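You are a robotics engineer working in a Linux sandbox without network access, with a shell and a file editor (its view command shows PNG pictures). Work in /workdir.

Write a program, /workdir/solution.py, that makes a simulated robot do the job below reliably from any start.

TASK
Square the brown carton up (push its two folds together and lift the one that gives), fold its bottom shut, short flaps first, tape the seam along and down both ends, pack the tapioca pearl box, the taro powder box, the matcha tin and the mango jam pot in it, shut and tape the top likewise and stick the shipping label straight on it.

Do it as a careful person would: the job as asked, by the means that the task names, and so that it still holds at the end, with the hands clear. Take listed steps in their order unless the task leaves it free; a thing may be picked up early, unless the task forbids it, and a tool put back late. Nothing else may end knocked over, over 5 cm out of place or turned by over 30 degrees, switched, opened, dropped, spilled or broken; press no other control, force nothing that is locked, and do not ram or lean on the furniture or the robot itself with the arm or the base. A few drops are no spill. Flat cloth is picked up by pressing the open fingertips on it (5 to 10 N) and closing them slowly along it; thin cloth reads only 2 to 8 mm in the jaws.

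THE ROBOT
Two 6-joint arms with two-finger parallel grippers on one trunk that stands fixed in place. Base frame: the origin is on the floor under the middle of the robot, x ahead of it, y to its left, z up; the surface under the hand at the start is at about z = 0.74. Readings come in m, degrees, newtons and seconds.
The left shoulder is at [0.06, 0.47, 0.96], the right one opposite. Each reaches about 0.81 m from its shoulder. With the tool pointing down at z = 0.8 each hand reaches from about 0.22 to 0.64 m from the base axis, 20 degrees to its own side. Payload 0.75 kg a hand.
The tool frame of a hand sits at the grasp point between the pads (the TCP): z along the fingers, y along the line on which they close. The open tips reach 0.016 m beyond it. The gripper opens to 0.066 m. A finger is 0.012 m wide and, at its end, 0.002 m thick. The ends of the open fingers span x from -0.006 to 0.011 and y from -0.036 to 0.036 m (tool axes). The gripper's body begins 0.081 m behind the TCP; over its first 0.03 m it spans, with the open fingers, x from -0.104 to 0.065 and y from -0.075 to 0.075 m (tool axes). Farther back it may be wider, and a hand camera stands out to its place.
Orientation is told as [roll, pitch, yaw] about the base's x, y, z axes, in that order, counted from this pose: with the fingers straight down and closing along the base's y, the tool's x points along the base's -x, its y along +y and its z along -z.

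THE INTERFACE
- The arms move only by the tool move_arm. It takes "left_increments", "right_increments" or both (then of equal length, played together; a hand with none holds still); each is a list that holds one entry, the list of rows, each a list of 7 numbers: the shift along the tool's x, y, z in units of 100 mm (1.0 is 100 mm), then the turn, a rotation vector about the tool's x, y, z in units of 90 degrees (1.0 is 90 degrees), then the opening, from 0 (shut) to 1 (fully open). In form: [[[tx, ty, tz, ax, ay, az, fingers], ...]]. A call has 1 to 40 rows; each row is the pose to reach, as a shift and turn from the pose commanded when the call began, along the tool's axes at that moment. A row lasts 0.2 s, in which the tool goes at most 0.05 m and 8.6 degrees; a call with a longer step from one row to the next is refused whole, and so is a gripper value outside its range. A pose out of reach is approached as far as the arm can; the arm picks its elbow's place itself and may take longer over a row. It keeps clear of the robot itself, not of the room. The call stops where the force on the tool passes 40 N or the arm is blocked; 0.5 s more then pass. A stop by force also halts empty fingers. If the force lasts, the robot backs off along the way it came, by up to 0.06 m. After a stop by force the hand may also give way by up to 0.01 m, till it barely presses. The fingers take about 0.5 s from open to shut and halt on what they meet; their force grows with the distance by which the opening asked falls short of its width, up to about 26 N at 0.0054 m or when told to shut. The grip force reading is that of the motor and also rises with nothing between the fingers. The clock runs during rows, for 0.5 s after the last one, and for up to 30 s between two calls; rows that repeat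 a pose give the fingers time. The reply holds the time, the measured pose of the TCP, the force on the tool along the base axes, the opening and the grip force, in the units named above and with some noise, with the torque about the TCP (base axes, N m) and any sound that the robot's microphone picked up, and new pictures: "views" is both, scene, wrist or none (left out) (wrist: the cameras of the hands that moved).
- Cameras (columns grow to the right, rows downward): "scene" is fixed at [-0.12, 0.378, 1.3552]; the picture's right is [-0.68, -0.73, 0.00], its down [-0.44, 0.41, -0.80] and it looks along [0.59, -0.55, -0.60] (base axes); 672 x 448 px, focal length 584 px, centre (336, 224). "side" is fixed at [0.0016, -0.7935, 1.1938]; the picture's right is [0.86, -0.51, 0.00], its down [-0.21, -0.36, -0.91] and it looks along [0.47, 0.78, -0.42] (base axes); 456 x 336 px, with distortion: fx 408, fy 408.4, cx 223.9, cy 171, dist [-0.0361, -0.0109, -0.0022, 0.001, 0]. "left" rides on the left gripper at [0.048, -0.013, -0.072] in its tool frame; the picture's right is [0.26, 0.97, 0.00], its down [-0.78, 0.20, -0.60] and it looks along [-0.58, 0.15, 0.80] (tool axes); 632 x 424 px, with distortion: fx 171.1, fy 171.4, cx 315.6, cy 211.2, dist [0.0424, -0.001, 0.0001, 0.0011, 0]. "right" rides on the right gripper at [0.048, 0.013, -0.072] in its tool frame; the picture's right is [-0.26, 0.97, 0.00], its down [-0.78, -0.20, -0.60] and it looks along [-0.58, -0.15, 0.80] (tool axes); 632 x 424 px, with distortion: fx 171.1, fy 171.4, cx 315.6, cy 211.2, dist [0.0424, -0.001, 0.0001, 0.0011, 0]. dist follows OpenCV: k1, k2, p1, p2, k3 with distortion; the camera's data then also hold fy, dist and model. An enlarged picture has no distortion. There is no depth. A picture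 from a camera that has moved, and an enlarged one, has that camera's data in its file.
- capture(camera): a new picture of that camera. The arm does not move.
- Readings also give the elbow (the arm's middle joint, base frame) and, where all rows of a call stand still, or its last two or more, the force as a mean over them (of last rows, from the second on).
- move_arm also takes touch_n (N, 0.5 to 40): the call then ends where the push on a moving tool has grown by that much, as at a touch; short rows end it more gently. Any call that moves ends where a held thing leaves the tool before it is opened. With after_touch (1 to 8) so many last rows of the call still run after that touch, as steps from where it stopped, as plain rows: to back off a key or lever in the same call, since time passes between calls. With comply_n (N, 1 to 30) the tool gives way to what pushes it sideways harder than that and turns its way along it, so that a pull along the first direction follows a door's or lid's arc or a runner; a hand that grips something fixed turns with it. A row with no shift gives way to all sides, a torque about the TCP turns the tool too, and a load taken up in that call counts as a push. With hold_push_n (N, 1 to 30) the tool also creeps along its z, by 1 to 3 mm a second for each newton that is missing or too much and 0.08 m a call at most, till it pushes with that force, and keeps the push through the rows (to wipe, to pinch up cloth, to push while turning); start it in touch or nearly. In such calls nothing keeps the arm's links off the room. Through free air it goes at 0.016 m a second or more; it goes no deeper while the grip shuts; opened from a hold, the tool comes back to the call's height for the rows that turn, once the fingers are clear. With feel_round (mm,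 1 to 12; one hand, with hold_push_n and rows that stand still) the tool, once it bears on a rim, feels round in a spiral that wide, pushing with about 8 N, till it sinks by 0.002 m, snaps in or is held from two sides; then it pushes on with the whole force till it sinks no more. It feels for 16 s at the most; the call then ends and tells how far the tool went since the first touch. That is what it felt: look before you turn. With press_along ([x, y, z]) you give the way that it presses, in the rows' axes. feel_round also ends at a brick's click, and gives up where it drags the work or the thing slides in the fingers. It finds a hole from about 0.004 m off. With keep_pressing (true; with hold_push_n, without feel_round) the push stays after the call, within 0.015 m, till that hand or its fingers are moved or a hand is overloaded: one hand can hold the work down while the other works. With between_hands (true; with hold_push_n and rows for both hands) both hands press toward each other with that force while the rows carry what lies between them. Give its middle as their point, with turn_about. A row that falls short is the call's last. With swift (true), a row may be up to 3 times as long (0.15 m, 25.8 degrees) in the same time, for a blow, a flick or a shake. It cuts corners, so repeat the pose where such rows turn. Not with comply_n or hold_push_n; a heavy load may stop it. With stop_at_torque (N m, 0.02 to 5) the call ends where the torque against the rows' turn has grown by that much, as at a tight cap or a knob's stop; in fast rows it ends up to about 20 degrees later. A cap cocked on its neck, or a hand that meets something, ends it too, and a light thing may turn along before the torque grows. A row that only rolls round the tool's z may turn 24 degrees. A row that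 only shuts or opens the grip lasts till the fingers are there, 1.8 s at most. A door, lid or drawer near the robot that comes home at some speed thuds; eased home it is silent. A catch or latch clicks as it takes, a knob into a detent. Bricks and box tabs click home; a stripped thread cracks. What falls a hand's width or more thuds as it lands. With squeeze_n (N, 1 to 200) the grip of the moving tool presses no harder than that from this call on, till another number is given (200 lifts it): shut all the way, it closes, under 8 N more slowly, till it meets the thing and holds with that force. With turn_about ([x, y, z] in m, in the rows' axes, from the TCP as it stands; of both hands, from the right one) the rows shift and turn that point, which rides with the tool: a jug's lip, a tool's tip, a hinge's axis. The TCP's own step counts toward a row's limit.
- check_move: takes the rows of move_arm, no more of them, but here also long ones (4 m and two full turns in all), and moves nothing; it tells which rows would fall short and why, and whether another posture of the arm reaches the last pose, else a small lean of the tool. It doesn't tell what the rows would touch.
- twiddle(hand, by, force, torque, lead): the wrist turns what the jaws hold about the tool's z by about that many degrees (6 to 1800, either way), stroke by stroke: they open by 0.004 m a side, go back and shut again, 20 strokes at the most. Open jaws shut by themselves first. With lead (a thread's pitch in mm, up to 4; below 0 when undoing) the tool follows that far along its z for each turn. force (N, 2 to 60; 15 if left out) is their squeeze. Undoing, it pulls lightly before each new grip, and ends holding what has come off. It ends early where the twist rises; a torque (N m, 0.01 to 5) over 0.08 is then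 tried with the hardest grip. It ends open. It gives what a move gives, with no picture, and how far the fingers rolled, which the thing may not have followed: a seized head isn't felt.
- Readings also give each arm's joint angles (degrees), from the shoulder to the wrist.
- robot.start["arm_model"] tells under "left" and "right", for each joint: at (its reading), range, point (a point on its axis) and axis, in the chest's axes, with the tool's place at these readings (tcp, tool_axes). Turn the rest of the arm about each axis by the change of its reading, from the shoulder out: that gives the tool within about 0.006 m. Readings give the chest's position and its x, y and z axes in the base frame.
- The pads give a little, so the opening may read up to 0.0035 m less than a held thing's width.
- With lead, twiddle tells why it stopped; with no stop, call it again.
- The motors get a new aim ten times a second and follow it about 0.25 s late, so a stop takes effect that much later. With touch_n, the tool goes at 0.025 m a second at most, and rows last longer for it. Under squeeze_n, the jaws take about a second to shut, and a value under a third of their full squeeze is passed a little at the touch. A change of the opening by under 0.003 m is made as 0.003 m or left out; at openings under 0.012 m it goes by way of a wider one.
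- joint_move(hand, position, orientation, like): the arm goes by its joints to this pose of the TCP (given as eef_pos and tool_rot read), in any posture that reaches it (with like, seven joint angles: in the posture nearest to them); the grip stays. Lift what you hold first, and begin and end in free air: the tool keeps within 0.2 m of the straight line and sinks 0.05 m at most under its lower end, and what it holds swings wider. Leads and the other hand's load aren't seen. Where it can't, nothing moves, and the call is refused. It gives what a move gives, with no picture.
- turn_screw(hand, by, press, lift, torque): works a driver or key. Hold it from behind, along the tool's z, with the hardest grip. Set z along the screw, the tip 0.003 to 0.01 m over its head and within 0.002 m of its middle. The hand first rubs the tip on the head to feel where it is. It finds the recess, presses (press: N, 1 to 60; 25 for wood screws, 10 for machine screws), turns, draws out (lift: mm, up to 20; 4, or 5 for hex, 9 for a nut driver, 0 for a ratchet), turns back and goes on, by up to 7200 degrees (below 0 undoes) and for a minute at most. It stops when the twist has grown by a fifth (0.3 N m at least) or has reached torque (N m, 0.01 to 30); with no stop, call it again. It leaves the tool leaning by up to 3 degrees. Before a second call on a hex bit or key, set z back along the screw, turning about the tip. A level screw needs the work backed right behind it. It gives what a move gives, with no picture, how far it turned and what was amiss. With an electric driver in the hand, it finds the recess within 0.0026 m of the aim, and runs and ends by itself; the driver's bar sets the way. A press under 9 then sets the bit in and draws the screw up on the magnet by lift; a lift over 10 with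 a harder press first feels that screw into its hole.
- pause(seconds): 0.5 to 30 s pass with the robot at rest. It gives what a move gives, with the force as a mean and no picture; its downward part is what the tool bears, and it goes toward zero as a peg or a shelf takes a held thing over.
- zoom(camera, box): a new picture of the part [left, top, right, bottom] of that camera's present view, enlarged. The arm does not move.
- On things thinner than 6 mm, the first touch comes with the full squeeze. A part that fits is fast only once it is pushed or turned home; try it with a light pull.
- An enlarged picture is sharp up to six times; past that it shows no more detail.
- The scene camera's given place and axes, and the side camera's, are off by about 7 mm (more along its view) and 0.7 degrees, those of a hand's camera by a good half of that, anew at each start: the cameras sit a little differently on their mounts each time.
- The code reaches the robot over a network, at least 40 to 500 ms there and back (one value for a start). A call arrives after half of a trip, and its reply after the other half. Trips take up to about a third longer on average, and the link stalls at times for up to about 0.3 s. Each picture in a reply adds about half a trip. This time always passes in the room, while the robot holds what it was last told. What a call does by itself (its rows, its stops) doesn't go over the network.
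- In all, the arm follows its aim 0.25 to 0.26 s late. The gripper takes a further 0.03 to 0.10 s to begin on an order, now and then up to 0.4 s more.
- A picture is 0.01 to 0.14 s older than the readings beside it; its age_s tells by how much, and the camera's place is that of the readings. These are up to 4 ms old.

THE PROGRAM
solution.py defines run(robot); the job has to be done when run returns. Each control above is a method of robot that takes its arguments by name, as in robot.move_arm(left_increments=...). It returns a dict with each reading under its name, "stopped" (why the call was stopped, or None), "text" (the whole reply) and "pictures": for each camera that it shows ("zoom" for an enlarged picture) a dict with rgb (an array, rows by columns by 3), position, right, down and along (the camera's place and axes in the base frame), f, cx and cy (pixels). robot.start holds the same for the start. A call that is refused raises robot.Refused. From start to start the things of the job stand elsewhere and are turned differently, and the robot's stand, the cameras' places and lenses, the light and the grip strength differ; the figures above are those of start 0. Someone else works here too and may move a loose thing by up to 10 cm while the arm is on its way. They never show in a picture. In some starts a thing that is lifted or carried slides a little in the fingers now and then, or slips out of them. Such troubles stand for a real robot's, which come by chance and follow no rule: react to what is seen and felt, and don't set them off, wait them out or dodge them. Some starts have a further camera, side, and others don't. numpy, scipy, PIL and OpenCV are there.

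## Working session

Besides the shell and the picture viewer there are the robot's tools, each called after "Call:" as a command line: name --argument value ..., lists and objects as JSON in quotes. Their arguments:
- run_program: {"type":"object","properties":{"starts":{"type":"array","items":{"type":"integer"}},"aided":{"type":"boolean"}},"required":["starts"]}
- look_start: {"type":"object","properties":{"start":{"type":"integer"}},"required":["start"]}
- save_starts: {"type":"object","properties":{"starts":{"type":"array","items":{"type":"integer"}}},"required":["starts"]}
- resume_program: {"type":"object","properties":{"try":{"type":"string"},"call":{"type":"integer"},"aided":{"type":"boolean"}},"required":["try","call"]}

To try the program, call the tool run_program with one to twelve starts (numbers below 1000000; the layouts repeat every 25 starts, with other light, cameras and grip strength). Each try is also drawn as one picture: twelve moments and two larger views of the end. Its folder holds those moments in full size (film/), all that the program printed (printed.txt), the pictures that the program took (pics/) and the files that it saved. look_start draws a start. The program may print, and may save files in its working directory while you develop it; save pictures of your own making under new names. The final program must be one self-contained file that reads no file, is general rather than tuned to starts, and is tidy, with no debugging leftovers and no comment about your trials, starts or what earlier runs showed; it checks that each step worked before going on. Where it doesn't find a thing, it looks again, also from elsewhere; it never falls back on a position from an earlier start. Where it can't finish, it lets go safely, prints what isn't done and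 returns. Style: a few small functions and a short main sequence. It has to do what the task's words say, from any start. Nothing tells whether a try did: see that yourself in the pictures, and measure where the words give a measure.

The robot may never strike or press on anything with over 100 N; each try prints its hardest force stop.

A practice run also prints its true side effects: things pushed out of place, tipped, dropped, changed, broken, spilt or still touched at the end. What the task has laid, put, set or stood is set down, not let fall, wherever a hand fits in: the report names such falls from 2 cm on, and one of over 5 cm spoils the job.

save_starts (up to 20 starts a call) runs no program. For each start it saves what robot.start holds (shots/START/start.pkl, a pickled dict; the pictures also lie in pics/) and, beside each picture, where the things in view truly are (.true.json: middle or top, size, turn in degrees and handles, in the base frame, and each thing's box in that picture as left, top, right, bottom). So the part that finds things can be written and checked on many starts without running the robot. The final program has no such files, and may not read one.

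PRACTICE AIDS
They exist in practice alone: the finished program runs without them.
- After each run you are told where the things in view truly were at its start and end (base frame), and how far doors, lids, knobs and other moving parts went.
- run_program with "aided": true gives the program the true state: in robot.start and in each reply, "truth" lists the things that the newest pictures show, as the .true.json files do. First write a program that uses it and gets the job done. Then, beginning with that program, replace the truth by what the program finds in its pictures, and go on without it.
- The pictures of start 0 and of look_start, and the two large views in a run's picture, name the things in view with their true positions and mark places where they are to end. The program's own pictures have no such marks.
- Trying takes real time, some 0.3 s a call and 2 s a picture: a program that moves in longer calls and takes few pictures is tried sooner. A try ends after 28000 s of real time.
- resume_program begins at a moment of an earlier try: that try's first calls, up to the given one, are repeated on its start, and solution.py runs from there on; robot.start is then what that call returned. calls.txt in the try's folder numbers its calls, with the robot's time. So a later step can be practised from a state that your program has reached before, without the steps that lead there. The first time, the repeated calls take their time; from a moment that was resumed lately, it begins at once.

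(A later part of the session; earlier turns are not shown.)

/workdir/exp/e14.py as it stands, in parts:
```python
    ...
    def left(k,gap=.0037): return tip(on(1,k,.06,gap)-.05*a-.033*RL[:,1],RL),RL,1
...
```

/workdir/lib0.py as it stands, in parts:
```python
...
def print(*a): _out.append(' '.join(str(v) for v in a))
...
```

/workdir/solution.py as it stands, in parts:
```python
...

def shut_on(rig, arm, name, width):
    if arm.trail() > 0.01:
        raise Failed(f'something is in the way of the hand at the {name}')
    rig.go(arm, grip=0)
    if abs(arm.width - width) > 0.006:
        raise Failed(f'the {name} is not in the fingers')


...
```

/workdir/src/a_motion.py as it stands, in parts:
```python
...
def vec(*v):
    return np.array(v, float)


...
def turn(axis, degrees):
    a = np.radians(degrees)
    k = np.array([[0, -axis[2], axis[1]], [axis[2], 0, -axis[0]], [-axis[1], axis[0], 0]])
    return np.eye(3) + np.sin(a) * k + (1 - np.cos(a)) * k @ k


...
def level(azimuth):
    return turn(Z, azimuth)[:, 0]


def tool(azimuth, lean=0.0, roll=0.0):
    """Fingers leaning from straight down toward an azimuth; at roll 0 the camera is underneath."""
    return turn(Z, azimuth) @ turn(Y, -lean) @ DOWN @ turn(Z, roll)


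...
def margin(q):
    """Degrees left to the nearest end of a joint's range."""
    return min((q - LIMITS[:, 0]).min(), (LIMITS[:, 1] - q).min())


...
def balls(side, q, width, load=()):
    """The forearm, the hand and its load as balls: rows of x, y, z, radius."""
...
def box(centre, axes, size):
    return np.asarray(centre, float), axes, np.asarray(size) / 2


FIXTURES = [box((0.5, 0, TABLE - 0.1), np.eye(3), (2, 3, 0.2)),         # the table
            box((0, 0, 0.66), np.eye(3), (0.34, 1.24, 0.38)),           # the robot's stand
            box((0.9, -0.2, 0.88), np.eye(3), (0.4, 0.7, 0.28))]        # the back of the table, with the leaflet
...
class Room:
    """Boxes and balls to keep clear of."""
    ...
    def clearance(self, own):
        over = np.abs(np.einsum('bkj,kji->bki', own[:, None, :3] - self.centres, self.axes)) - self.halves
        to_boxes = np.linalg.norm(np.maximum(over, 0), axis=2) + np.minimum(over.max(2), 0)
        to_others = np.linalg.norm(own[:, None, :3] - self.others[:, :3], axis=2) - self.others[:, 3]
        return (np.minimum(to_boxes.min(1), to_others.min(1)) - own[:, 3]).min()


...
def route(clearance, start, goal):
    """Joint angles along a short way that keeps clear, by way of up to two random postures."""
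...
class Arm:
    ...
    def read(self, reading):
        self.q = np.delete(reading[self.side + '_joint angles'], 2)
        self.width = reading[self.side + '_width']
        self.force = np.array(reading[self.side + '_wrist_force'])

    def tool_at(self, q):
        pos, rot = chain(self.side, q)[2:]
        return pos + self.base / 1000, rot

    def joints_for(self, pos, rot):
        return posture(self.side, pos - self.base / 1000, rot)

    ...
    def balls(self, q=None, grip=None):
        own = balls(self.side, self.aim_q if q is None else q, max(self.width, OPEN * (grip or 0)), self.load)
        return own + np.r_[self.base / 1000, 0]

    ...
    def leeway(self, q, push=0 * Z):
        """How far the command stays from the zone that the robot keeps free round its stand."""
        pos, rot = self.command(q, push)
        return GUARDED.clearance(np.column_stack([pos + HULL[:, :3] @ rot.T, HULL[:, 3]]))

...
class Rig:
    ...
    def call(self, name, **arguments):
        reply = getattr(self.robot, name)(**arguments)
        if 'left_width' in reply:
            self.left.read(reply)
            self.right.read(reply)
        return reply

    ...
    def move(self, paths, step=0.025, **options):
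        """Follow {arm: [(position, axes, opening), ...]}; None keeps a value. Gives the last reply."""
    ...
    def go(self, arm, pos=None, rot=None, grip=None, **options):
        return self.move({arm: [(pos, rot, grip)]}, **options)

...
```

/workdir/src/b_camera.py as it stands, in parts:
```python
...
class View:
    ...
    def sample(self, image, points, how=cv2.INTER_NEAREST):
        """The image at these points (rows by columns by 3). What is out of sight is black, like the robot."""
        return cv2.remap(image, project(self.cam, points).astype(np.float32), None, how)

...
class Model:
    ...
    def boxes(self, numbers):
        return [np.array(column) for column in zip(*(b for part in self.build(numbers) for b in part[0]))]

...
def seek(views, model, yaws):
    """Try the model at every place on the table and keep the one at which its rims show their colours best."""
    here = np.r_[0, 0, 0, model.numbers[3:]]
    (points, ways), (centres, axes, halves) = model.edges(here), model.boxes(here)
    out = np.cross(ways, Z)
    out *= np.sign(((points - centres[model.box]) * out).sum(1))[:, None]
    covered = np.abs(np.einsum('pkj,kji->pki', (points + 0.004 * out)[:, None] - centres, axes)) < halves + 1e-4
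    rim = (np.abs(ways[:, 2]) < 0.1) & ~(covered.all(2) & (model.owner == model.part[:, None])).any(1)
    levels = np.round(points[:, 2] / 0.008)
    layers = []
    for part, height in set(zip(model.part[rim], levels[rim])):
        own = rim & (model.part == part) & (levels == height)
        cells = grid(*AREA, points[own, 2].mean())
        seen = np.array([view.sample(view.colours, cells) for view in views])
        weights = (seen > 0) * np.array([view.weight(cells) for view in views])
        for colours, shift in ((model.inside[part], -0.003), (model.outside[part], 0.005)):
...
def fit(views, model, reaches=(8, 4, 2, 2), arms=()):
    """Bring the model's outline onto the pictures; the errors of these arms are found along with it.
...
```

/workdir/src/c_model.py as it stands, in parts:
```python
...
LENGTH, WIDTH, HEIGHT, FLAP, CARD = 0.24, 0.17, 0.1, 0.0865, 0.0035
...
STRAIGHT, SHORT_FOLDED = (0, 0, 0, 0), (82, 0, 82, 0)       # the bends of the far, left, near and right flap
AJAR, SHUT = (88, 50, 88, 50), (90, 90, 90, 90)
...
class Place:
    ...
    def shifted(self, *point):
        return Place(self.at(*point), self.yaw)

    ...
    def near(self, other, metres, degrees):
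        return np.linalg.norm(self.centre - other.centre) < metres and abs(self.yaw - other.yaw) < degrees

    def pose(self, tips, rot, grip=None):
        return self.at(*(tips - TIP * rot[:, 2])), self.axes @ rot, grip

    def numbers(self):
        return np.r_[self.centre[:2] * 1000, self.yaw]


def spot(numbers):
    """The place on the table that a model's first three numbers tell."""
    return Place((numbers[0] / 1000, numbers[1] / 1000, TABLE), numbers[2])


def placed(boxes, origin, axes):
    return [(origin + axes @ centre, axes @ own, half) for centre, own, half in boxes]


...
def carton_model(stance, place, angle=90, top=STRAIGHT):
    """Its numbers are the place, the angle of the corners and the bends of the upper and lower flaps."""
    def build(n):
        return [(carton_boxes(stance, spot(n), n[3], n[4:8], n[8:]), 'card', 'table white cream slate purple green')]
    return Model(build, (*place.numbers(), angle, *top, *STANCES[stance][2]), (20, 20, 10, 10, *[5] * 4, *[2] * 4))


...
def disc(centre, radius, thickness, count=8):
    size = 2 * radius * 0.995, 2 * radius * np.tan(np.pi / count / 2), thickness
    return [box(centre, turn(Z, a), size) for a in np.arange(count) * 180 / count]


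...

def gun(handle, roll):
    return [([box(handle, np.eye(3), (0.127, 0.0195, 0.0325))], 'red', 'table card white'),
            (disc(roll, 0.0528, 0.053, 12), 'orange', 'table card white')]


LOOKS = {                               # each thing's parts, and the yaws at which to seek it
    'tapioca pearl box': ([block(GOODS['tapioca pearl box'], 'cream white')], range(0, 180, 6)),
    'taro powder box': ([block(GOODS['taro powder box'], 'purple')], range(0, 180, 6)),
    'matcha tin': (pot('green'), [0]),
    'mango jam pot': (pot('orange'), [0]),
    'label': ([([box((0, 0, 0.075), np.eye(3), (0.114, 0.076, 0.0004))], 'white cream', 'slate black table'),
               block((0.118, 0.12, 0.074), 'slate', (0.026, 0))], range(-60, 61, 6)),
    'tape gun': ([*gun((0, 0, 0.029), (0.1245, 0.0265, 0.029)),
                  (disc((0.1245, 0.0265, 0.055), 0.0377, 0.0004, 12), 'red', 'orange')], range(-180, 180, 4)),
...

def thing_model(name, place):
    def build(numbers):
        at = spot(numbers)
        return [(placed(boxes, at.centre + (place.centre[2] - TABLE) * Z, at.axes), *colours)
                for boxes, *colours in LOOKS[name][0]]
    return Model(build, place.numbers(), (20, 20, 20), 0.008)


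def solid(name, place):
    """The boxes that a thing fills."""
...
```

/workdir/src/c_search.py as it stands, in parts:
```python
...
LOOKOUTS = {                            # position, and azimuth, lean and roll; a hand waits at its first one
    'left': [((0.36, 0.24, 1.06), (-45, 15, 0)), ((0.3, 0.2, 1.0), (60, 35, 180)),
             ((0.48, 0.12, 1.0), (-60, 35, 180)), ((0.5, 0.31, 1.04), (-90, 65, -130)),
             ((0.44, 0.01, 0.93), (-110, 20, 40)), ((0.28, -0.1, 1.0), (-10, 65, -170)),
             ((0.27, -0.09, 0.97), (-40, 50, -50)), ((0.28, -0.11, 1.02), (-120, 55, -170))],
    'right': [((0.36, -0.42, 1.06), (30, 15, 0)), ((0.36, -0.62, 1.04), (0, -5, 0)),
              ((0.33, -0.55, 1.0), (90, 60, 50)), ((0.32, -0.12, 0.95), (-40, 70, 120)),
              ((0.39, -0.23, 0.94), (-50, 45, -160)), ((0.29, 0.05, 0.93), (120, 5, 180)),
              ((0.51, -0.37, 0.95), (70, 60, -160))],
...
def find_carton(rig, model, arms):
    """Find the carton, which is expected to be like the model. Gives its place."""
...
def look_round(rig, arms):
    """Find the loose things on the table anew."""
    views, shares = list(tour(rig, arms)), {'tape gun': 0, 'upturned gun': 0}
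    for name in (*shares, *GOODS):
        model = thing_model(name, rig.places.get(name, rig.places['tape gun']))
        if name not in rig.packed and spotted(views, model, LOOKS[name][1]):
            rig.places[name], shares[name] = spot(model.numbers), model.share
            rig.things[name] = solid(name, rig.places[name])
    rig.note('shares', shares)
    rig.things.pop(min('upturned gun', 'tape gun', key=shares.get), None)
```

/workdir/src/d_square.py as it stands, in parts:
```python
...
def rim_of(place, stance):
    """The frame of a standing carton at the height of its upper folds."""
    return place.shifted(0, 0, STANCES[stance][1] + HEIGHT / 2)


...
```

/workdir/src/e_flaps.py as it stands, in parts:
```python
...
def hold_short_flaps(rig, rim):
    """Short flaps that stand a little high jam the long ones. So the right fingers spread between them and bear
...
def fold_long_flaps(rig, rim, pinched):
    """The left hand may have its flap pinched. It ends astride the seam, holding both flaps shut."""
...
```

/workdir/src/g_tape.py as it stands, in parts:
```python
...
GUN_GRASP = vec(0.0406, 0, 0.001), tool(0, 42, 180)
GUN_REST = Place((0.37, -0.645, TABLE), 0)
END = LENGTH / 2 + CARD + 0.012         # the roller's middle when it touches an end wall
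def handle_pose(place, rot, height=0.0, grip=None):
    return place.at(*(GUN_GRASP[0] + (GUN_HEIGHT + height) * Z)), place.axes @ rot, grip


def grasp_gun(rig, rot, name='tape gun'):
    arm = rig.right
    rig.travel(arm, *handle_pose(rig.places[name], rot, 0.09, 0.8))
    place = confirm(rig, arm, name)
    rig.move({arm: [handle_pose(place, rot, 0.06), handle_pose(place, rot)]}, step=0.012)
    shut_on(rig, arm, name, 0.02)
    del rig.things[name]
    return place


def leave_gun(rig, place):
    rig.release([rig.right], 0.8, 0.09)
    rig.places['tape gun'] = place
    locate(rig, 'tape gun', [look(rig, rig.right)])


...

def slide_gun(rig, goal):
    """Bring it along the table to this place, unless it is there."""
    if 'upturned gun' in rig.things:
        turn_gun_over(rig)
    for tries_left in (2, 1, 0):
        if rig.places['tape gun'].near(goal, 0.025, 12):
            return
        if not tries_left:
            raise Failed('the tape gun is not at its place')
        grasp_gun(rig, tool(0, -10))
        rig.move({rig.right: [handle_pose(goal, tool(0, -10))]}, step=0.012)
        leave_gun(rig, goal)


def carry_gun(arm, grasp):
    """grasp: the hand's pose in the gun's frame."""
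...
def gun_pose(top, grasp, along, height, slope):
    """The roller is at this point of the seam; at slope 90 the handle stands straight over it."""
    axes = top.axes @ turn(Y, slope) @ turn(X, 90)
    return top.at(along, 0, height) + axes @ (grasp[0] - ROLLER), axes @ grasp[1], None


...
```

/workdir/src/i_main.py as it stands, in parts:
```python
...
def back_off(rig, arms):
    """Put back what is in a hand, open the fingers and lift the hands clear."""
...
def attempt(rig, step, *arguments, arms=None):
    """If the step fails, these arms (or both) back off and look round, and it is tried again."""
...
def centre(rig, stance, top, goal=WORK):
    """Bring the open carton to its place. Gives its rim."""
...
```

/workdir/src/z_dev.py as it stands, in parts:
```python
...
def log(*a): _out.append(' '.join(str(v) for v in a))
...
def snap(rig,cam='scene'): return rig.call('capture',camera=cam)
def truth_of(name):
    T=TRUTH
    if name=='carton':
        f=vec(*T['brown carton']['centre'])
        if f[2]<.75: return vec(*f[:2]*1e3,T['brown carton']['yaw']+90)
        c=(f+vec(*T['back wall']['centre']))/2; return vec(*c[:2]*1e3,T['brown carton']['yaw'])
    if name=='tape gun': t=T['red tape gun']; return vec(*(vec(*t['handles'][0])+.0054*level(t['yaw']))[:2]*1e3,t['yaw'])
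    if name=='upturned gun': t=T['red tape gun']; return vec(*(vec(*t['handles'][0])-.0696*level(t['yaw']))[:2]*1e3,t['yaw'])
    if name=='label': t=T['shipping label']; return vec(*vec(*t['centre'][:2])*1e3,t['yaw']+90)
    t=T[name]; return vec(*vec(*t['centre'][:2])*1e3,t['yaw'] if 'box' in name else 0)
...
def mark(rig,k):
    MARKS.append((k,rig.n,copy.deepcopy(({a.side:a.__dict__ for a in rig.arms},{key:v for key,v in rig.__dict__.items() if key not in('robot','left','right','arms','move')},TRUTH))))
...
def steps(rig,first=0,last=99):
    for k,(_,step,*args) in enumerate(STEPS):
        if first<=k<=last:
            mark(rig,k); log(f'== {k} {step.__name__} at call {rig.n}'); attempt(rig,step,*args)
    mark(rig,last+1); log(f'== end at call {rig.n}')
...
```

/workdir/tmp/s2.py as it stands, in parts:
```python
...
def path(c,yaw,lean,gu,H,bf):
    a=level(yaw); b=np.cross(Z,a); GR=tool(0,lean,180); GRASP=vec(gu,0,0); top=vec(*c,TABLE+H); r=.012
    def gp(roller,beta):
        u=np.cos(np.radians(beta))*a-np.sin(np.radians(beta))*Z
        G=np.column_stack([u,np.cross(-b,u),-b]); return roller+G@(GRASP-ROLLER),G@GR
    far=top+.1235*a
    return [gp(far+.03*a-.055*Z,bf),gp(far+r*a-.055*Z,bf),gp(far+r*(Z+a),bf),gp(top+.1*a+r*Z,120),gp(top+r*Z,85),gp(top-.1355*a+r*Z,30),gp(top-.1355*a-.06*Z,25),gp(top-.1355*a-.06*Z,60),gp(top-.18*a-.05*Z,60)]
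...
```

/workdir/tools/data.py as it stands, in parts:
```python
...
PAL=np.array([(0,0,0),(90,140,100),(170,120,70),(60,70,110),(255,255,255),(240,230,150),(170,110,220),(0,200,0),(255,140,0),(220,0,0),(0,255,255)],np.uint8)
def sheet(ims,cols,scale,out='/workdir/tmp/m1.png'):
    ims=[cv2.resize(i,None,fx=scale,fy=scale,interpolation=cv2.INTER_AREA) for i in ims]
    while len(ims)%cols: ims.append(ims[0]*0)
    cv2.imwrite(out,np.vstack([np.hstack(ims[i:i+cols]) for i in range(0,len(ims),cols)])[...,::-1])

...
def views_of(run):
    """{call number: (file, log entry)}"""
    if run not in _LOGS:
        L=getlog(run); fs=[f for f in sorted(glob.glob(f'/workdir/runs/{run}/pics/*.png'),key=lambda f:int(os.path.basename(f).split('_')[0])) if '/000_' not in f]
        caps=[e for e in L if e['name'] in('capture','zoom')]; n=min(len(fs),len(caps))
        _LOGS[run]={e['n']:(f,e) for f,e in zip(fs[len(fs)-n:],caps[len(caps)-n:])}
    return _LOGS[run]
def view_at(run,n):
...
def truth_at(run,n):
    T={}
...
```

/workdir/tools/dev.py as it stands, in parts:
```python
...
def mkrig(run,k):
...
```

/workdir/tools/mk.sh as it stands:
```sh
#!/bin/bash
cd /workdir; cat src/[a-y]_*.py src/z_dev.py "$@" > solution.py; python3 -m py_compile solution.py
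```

View /workdir/tmp/m1.png

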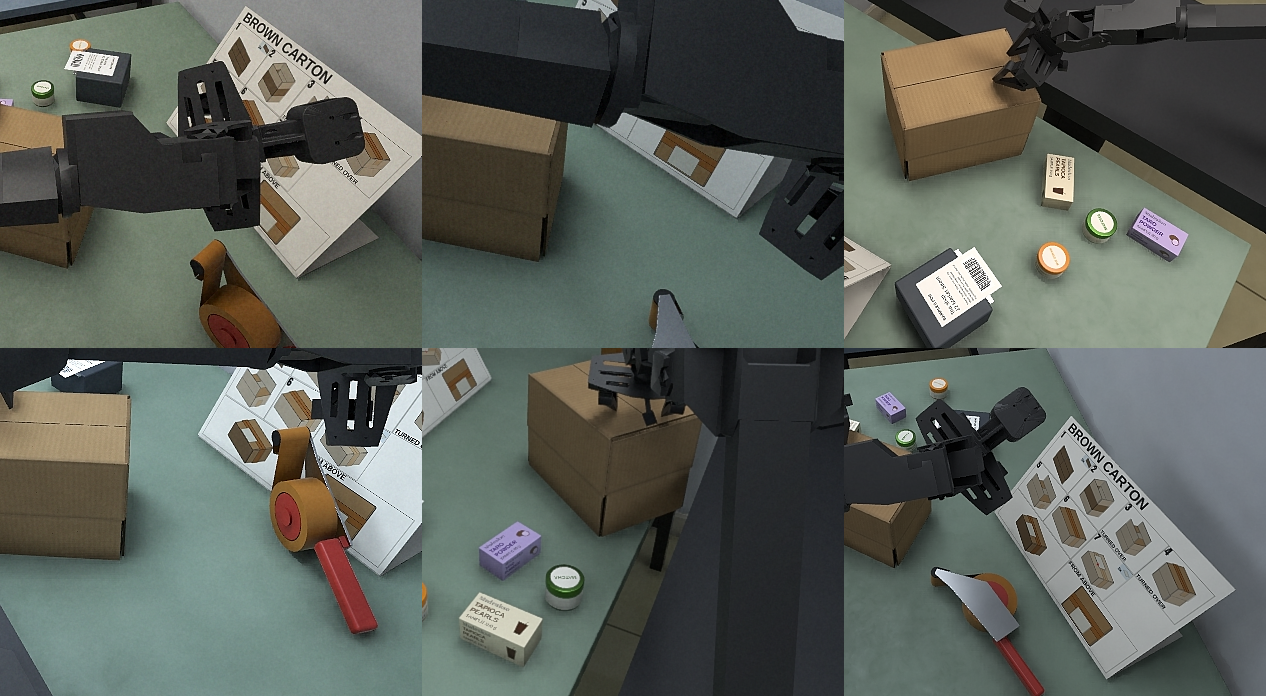

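```bash
cd /workdir && python3 - <<'E'
import sys,glob; sys.path.insert(0,'tools')
from data import *
ims=[]
for s,n in ((1,256),(5,253),(7,307),(11,323),(16,285),(22,287)):
    run=f'111_start{s}'; V=views_of(run); ns=[k for k in sorted(V) if k<=n and V[k][1]['args']['camera']=='right'][-5:]
    ims+=[cv2.imread(V[k][0])[...,::-1] for k in ns]
    t=truth_at(run,9999)['red tape gun']; print(s,ns,t['handles'],t['yaw'],t['tilt'],t['foot_top_z'],t['centre'])
sheet(ims,5,.44)
E
```

```text
1 [243, 246, 249, 252, 255] [[0.561, -0.399, 1.087]] 126.0 87 [0.831, 1.162] [0.541, -0.375, 0.997]
5 [240, 243, 246, 249, 252] [[0.321, -0.613, 0.761]] 38.0 176 [0.727, 0.808] [0.405, -0.569, 0.767]
7 [294, 297, 300, 303, 306] [[0.342, -0.662, 0.772]] 31.0 90 [0.676, 0.903] [0.422, -0.614, 0.789]
11 [310, 313, 316, 319, 322] [[0.591, -0.426, 0.959]] 58.0 94 [0.698, 1.033] [0.604, -0.411, 0.866]
16 [272, 275, 278, 281, 284] [[0.382, -0.714, 0.772]] 62.0 90 [0.676, 0.903] [0.426, -0.631, 0.789]
22 [274, 277, 280, 283, 286] [[0.597, -0.558, 0.761]] 114.0 176 [0.727, 0.808] [0.576, -0.466, 0.767]
```

View /workdir/tmp/m1.png

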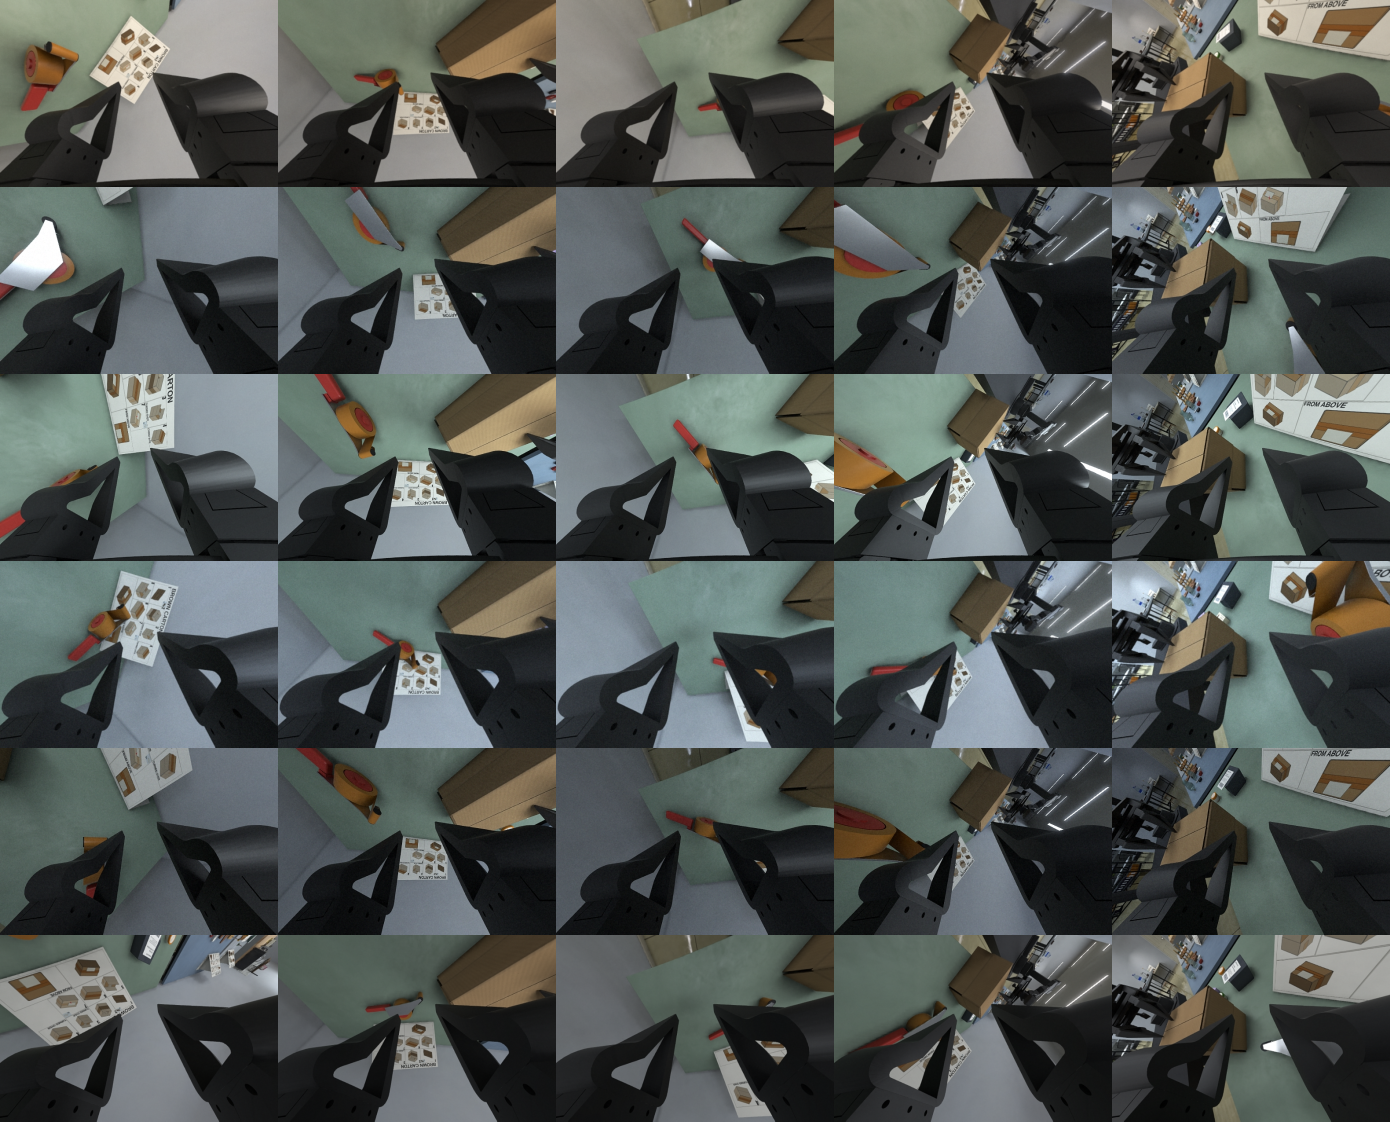

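```bash
cd /workdir && sed -i 's/rim = (np.abs(ways\[:, 2\]) < 0.1)/rim = (np.abs(ways[:, 2]) < 0.4)/' src/b_camera.py && cat > tmp/flip2.py <<'E'
import sys,time; sys.path.insert(0,'tools')
from data import *
HANDLE=[box((0,0,0),np.eye(3),(0.127,0.0195,0.0325))]; ROLL=disc((0.1245,0.0265,0),0.0528,0.053,12); HUB=disc((0.1245,0.0265,0.026),0.0377,0.0004,12)
def lie(origin,pitch,roll,extra=''):
    ax=turn(Y,-pitch)@turn(X,roll)
    return [(placed(HANDLE,vec(*origin),ax),'red','table card white'),(placed(ROLL,vec(*origin),ax),'orange'+extra,'table card white')],range(-180,180,4)
LOOKS['up']=lie((0,0,.022),3,180); LOOKS['edge']=lie((0,0,.034),21.3,-90); LOOKS['edge2']=lie((0,0,.034),21.3,-90,' red')
cases=[('111_start1',256,'edge'),('111_start1',288,'edge'),('111_start5',253,'up'),('111_start5',285,'up'),('111_start7',268,'up'),('111_start7',307,'edge'),('111_start11',253,'flat'),('111_start11',288,'flat'),('111_start11',323,'edge'),('111_start16',250,'flat'),('111_start16',285,'edge'),('111_start22',287,'up'),('109_start310',276,'up')]
def job(c):
    run,n,kind=c; V=views_of(run); ns=[k for k in sorted(V) if k<=n and V[k][1]['args']['camera']=='right'][-4:]
    vs=[view_at(run,k) for k in ns]; o=f'{run} {n} {kind}: '
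    for name in('tape gun','up','edge'):
        m=thing_model(name,GUN_REST); t=time.time(); seek(vs,m,LOOKS[name][1]); s0=m.numbers.copy(); fit(vs,m,(16,8,4,2,2)); o+=f'| {name} {s0.round()} {m.numbers.round()} {m.share:.2f} '
    return o
if __name__=='__main__':
    from multiprocessing import Pool
    for o in Pool(6).map(job,cases): print(o)
E
OMP_NUM_THREADS=1 python3 tmp/flip2.py; nproc
```

```text
111_start1 256 edge: | tape gun [ 628. -620.  108.] [ 641. -634.   89.] 0.32 | up [ 628. -620.  132.] [ 640. -624.  113.] 0.28 | edge [ 616. -624.  116.] [ 637. -617.  112.] 0.67 
111_start1 288 edge: | tape gun [ 628. -624.  108.] [ 640. -620.  100.] 0.23 | up [ 600. -560.  108.] [ 638. -621.  112.] 0.29 | edge [ 572. -548.  100.] [ 564. -542.   71.] 0.02 
111_start5 253 up: | tape gun [ 324. -620.   20.] [ 324. -625.   20.] 0.28 | up [ 320. -612.   40.] [ 316. -613.   38.] 0.33 | edge [ 304. -624.   20.] [ 306. -622.   31.] 0.11 
111_start5 285 up: | tape gun [ 320. -624.   20.] [ 324. -626.   21.] 0.30 | up [ 316. -616.   40.] [ 317. -614.   38.] 0.34 | edge [ 332. -608.   16.] [ 313. -617.   33.] 0.09 
111_start7 268 up: | tape gun [ 332. -588.   60.] [ 326. -582.   55.] 0.34 | up [ 336. -588.   84.] [ 336. -585.   83.] 0.39 | edge [ 344. -584.   68.] [ 342. -584.   68.] 0.17 
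111_start7 307 edge: | tape gun [ 356. -656.   16.] [ 361. -662.   17.] 0.08 | up [ 352. -648.   36.] [ 355. -658.   34.] 0.13 | edge [ 352. -656.   36.] [ 355. -659.   31.] 0.43 
111_start11 253 flat: | tape gun [ 580. -540.   84.] [ 624. -525.  104.] 0.86 | up [ 600. -528.  148.] [ 619. -527.  125.] 0.61 | edge [ 596. -536.  132.] [ 620. -528.  124.] 0.33 
111_start11 288 flat: | tape gun [ 564. -724.   80.] [ 565. -723.   81.] 0.82 | up [ 544. -728.  120.] [ 560. -723.  102.] 0.65 | edge [ 548. -720.  116.] [ 561. -723.  101.] 0.53 
111_start11 323 edge: | tape gun [ 588. -520.   56.] [ 623. -518.   57.] 0.21 | up [ 628. -420.   68.] [ 641. -408.   73.] 0.10 | edge [ 604. -428.   56.] [ 614. -411.   51.] 0.07 
111_start16 250 flat: | tape gun [ 496. -632.   28.] [ 496. -628.   26.] 0.87 | up [ 480. -640.   32.] [ 492. -621.   47.] 0.63 | edge [ 460. -648.   60.] [ 483. -630.   44.] 0.29 
111_start16 285 edge: | tape gun [ 380. -704.   48.] [ 391. -708.   43.] 0.17 | up [ 400. -724.   52.] [ 388. -705.   64.] 0.22 | edge [ 380. -704.   68.] [ 384. -707.   62.] 0.53 
111_start22 287 up: | tape gun [ 604. -596.  112.] [ 599. -586.  113.] 0.15 | up [ 568. -560.  128.] [ 567. -556.  148.] 0.06 | edge [ 568. -528.  136.] [ 559. -521.  143.] 0.08 
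109_start310 276 up: | tape gun [ 516. -484.   40.] [ 529. -495.   47.] 0.39 | up [ 516. -496.   92.] [ 512. -493.   94.] 0.08 | edge [ 508. -496.   92.] [ 523. -496.   84.] 0.16 
2
```

```bash
cd /workdir && cat > tmp/flip3.py <<'E'
import sys,time; sys.path.insert(0,'tools')
from data import *
ims=[]
for run,n,pl in (('111_start5',240,(316,-613,38)),('111_start5',243,(316,-613,38)),('111_start7',271,(335.5,-582,85)),('109_start310',280,(528.5,-494.5,70.6))):
    v=view_at(run,n); P=spot(pl)
    xs,ys=np.meshgrid(np.arange(-.08,.27,.0005),np.arange(-.1,.1,.0005))
    pts=P.centre+np.dstack([xs,-ys,xs*0+.058])@P.axes.T
    a=v.sample(v.cam['rgb'],pts,cv2.INTER_LINEAR).copy(); b=PAL[v.sample(v.colours,pts)]
    for im in(a,b):
        for x in np.arange(-.05,.26,.05): cv2.line(im,(int((x+.08)/.0005),0),(int((x+.08)/.0005),400),(0,0,0),1)
        for y in(-.05,0,.05): cv2.line(im,(0,int((y+.1)/.0005)),(700,int((y+.1)/.0005)),(0,0,0),1)
    ims+=[a,b]
sheet(ims,2,.7)
E
python3 tmp/flip3.py
```

```text
(no output)
```

View /workdir/tmp/m1.png

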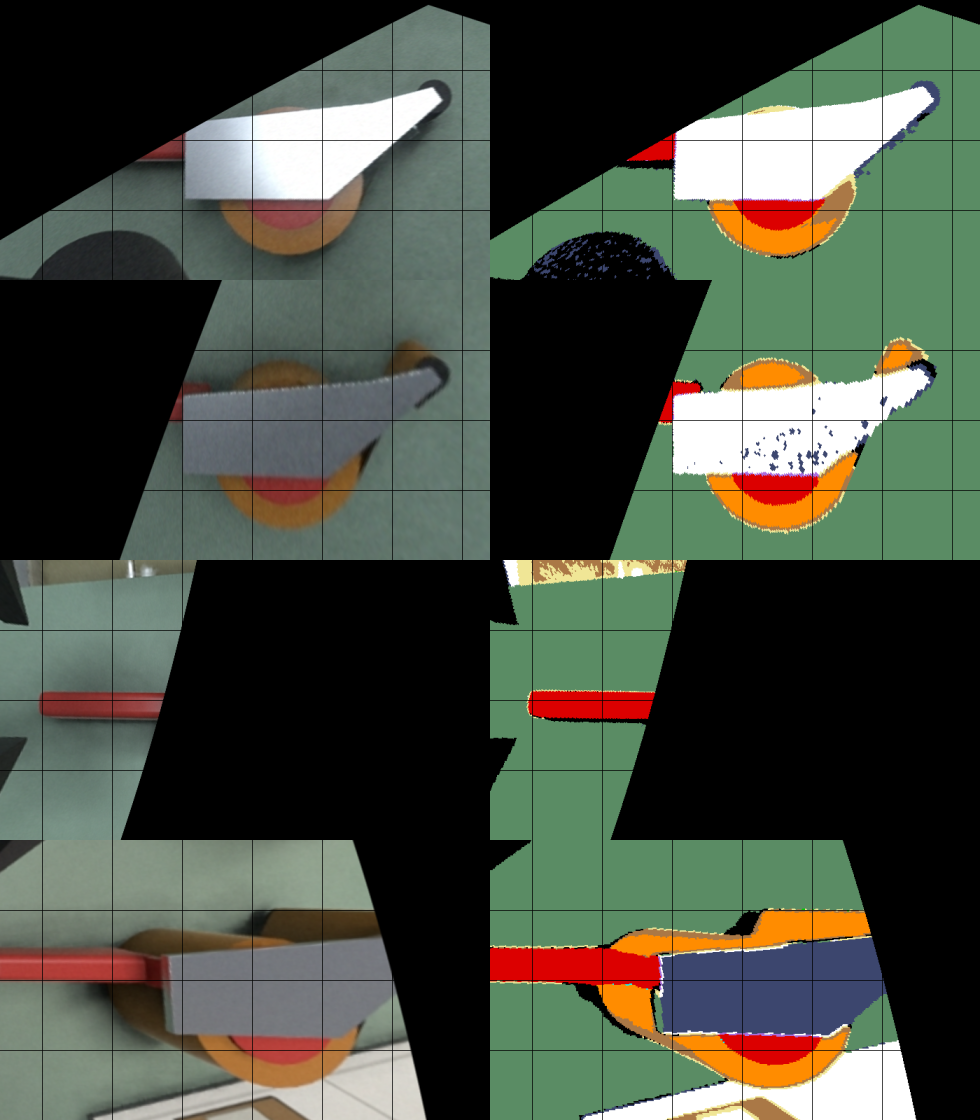

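```bash
cd /workdir && cat > tools/sub.py <<'E'
def sub(f,a,b):
    f='/workdir/'+f; s=open(f).read(); assert s.count(a)==1,(f,a,s.count(a)); open(f,'w').write(s.replace(a,b))
E
python3 - <<'E'
import sys; sys.path.insert(0,'tools')
from sub import sub
s=open('src/c_model.py').read(); a=s.index('def gun(handle'); b=s.index('LOOKS = {')
s=s[:a]+'''HANDLE = [box((0, 0, 0), np.eye(3), (0.127, 0.0195, 0.0325))]      # the parts of the tape gun
ROLL, HUB = disc((0.1245, 0.0265, 0), 0.0528, 0.053, 12), disc((0.1245, 0.0265, 0.026), 0.0377, 0.0004, 12)
PLATE = [box((0.104, 0.013, -0.029), np.eye(3), (0.104, 0.058, 0.002)),
         box((0.178, -0.006, -0.029), turn(Z, -43), (0.095, 0.024, 0.002))]


def gun(origin, rise, roll, *parts):
    axes = turn(Y, -rise) @ turn(X, roll)
    return [(placed(boxes, vec(*origin), axes), *colours)
            for boxes, *colours in ((HANDLE, 'red', 'table card white'), *parts)], range(-180, 180, 4)


GUN_LIES = {                            # the ways in which it may lie
    'tape gun': gun((0, 0, 0.029), 0, 0, (ROLL, 'orange', 'table card white'), (HUB, 'red', 'orange')),
    'upturned gun': gun((0.075, 0, 0.022), 3, 180, (ROLL + PLATE, 'orange white slate', 'table card'),
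                        (PLATE, 'white slate', 'table orange red')),
    'gun on edge': gun((0.05, 0, 0.034), 21.3, -90, (ROLL, 'orange', 'table card white')),
}
'''+s[b:]
a=s.index("    'tape gun': ([*gun("); b=s.index("}\n\n\ndef thing_model")
s=s[:a]+"    **GUN_LIES,\n"+s[b:]
open('src/c_model.py','w').write(s)
sub('src/c_search.py',"{'tape gun': 0, 'upturned gun': 0}","dict.fromkeys(GUN_LIES, 0)")
sub('src/c_search.py',"""    rig.things.pop(min('upturned gun', 'tape gun', key=shares.get), None)
""","""    for name in sorted(GUN_LIES, key=lambda name: -shares[name])[1:]:
        rig.things.pop(name, None)
""")
sub('src/c_search.py',"""((0.36, -0.62, 1.04), (0, -5, 0)),
""","""((0.36, -0.62, 1.04), (0, -5, 0)),
              ((0.52, -0.66, 1.04), (0, 10, 0)), ((0.52, -0.46, 1.04), (0, 10, 0)),
""")
sub('src/g_tape.py',"def grasp_gun(rig, rot, name='tape gun'):","def grasp_gun(rig, rot, name='tape gun', width=0.02):")
sub('src/g_tape.py',"shut_on(rig, arm, name, 0.02)","shut_on(rig, arm, name, width)")
sub('src/g_tape.py','''def slide_gun(rig, goal):
    """Bring it along the table to this place, unless it is there."""
''','''def tip_gun_down(rig):
    """It stands on the rim of its roll: draw it to its place and lean it over till it settles on its plate."""
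    arm, rot, place = rig.right, tool(0, -10), GUN_REST.shifted(-0.05, 0, 0)
    grasp_gun(rig, rot, 'gun on edge', 0.032)
    rig.move({arm: [handle_pose(place, rot), handle_pose(place, turn(X, 50) @ rot, 0.012)]}, step=0.012)
    rig.go(arm, grip=0.8)
    rig.go(arm, arm.aim[0] - 0.06 * arm.aim[1][:, 2])
    rig.go(arm, *handle_pose(GUN_REST, rot, 0.05))
    leave_gun(rig, GUN_REST)


def slide_gun(rig, goal):
    """Bring it along the table to this place, unless it is there."""
    if 'gun on edge' in rig.things:
        tip_gun_down(rig)
''')
sub('src/z_dev.py',"""    if name=='label':""","""    if name=='gun on edge': t=T['red tape gun']; return vec(*(vec(*t['handles'][0])-.045*level(t['yaw']))[:2]*1e3,t['yaw'])
    if name=='label':""")
E
cat > exp/drop_gun.py <<'E'
def gunstate(tag=''):
    t=TRUTH['red tape gun']; log('NOTE gun',tag,t['handles'][0],t['yaw'],t['tilt'],t['foot_top_z'])
def drop_on_way(rig,pos,rot,f):
    arm=rig.right; room=Room(FIXTURES+rig.boxes(),rig.left.balls())
    way=route(lambda q: room.clearance(arm.balls(q)),arm.aim_q,arm.joints_for(pos,rot)); k=max(1,int(f*len(way)))
    try: rig.move({arm:[(*arm.tool_at(q),None if i<k else .5) for i,q in enumerate(way[:k+2])]},step=.035)
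    except Failed: pass
    at=arm.pose()[0].round(3); back_off(rig,[arm]); old=TRUTH['red tape gun']; n0=rig.n; look_round(rig,[arm]); n1=rig.n
    if TRUTH['red tape gun'] is old:
        for cam in('scene','side','left'):
            with suppress(rig.robot.Refused): snap(rig,cam); rig.call('pause',seconds=.5)
    t=TRUTH['red tape gun']; gunstate(f'f={f:.2f} calls {n0} {n1} '+('STALE' if t is old else ''))
    if t is old: return
    lie='tape gun' if t['tilt']<10 else 'upturned gun' if t['tilt']>165 else 'gun on edge' if abs(t['handles'][0][2]-.772)<.004 else None
    if not lie: return log('NOTE odd lie')
    true=spot(truth_of(lie)+(8,3,1)); got=[n for n in GUN_LIES if n in rig.things]
    if got!=[lie] or not rig.places[lie].near(true,.02,8):
        log('NOTE WRONG',lie,got)
        for n in GUN_LIES: rig.things.pop(n,None)
        rig.places[lie]=true; rig.things[lie]=solid(lie,true)
def main(rig):
    steps(rig,0,5); stance='on its flaps'
    rim=centre(rig,stance,SHORT_FOLDED); hold_short_flaps(rig,rim); rig.bent.add('long'); fold_long_flaps(rig,rim,True)
    place=find_carton(rig,carton_model(stance,rig.places['carton'],top=SHUT),[rig.right]); top=rim_of(place,stance).shifted(0,0,CARD)
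    rnd=np.random.default_rng(int(abs(rig.left.offset[0])*1e6))
    for k in range(10):
        mark(rig,100+k); log(f'== {100+k} drop at call {rig.n}')
        arm,place=rig.right,attempt(rig,grasp_gun,GUN_GRASP[1],arms=[rig.right])
        carry_gun(arm,GUN_GRASP); rig.move({arm:[handle_pose(place,GUN_GRASP[1],0.12)]},step=0.012)
        drop_on_way(rig,*gun_pose(top,GUN_GRASP,END+0.025,0.05,100)[:2],rnd.uniform(.3,.85))
        attempt(rig,slide_gun,GUN_REST,arms=[rig.right])
TRIES=2
E
tools/mk.sh exp/drop_gun.py
cat > tmp/flip2.py <<'E'
import sys,time; sys.path.insert(0,'tools')
from data import *
cases=[('111_start1',256,'edge'),('111_start5',253,'up'),('111_start7',268,'up'),('111_start7',307,'edge'),('111_start11',253,'flat'),('111_start11',323,'edge'),('111_start16',285,'edge'),('111_start22',287,'up'),('109_start310',276,'up')]
def job(c):
    run,n,kind=c; V=views_of(run); ns=[k for k in sorted(V) if k<=n and V[k][1]['args']['camera']=='right'][-4:]
    vs=[view_at(run,k) for k in ns]; o=f'{run} {n} {kind}: '
    for name in GUN_LIES:
        m=thing_model(name,GUN_REST); t=time.time(); seek(vs,m,LOOKS[name][1]); s0=m.numbers.copy(); fit(vs,m,(16,8,4,2,2)); o+=f'| {s0.round()} {m.numbers.round()} {m.share:.2f} '
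    return o+'%.1f s'%(time.time()-t)
if __name__=='__main__':
    from multiprocessing import Pool
    for o in Pool(2).map(job,cases): print(o)
E
OMP_NUM_THREADS=1 python3 tmp/flip2.py; python3 - <<'E'
import sys; sys.path.insert(0,'tools')
from dev import *
rig=mkrig('109_start310',6); a=rig.right
for p,an in LOOKOUTS['right']: q=a.joints_for(vec(*p),tool(*an)); print(q.round(),round(margin(q)))
q=a.joints_for(*handle_pose(GUN_REST.shifted(-.05,0,0),turn(X,50)@tool(0,-10),.012)[:2]); print(q.round(),a.leeway(q))
E
```

```text
111_start1 256 edge: | [ 628. -620.  108.] [ 641. -634.   89.] 0.32 | [ 584. -512.   60.] [ 607. -519.   66.] 0.06 | [ 640. -668.  116.] [ 656. -663.  112.] 0.67 21.5 s
111_start5 253 up: | [ 324. -620.   20.] [ 324. -625.   20.] 0.28 | [ 256. -664.   40.] [ 253. -650.   35.] 0.34 | [ 276. -644.   24.] [ 278. -651.   37.] 0.08 23.0 s
111_start7 268 up: | [ 332. -588.   60.] [ 326. -582.   55.] 0.34 | [ 336. -628.   88.] [ 319. -656.   81.] 0.38 | [ 328. -632.   68.] [ 327. -633.   73.] 0.09 21.7 s
111_start7 307 edge: | [ 356. -656.   16.] [ 361. -662.   17.] 0.08 | [ 284. -676.   24.] [ 308. -681.   30.] 0.12 | [ 312. -684.   32.] [ 312. -685.   31.] 0.44 23.6 s
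111_start11 253 flat: | [ 580. -540.   84.] [ 624. -525.  104.] 0.86 | [ 548. -508.   68.] [ 577. -491.   72.] 0.05 | [ 628. -568.  132.] [ 648. -568.  125.] 0.34 22.1 s
111_start11 323 edge: | [ 588. -520.   56.] [ 623. -518.   57.] 0.21 | [ 660. -420.   92.] [ 671. -412.   93.] 0.06 | [ 572. -452.   44.] [ 563. -444.   36.] 0.24 21.7 s
111_start16 285 edge: | [ 380. -704.   48.] [ 391. -708.   43.] 0.17 | [ 424. -584.   48.] [ 426. -586.   44.] 0.11 | [ 360. -752.   68.] [ 360. -751.   62.] 0.52 22.3 s
111_start22 287 up: | [ 604. -596.  112.] [ 599. -586.  113.] 0.15 | [ 576. -608.  108.] [ 617. -620.  111.] 0.50 | [ 608. -572.  136.] [ 598. -549.  144.] 0.08 21.2 s
109_start310 276 up: | [ 516. -484.   40.] [ 529. -495.   47.] 0.39 | [ 500. -564.   68.] [ 503. -565.   71.] 0.43 | [ 512. -560.   92.] [ 518. -545.   85.] 0.19 22.7 s
[  5. -19. 111.   6.  75. -26.] 51
[-25.  -1.  96.  -2.  90. -25.] 36
[-24.  22.  64.   4.  85. -24.] 41
[ 1. 13. 77. -0. 80.  1.] 46
[-43.   9. 110.  41. 106. -88.] 20
[  76.   36.   84.  -59.  101. -113.] 25
[ 55.  20.  98. -44.  81. -40.] 45
[ 65.  46.  42.   4.  88. 125.] 22
[ -9.  19. 107.  70.  65.  82.] 51
[-44.  46.  89.  25.  90. -59.] 0.1491991457026254
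```

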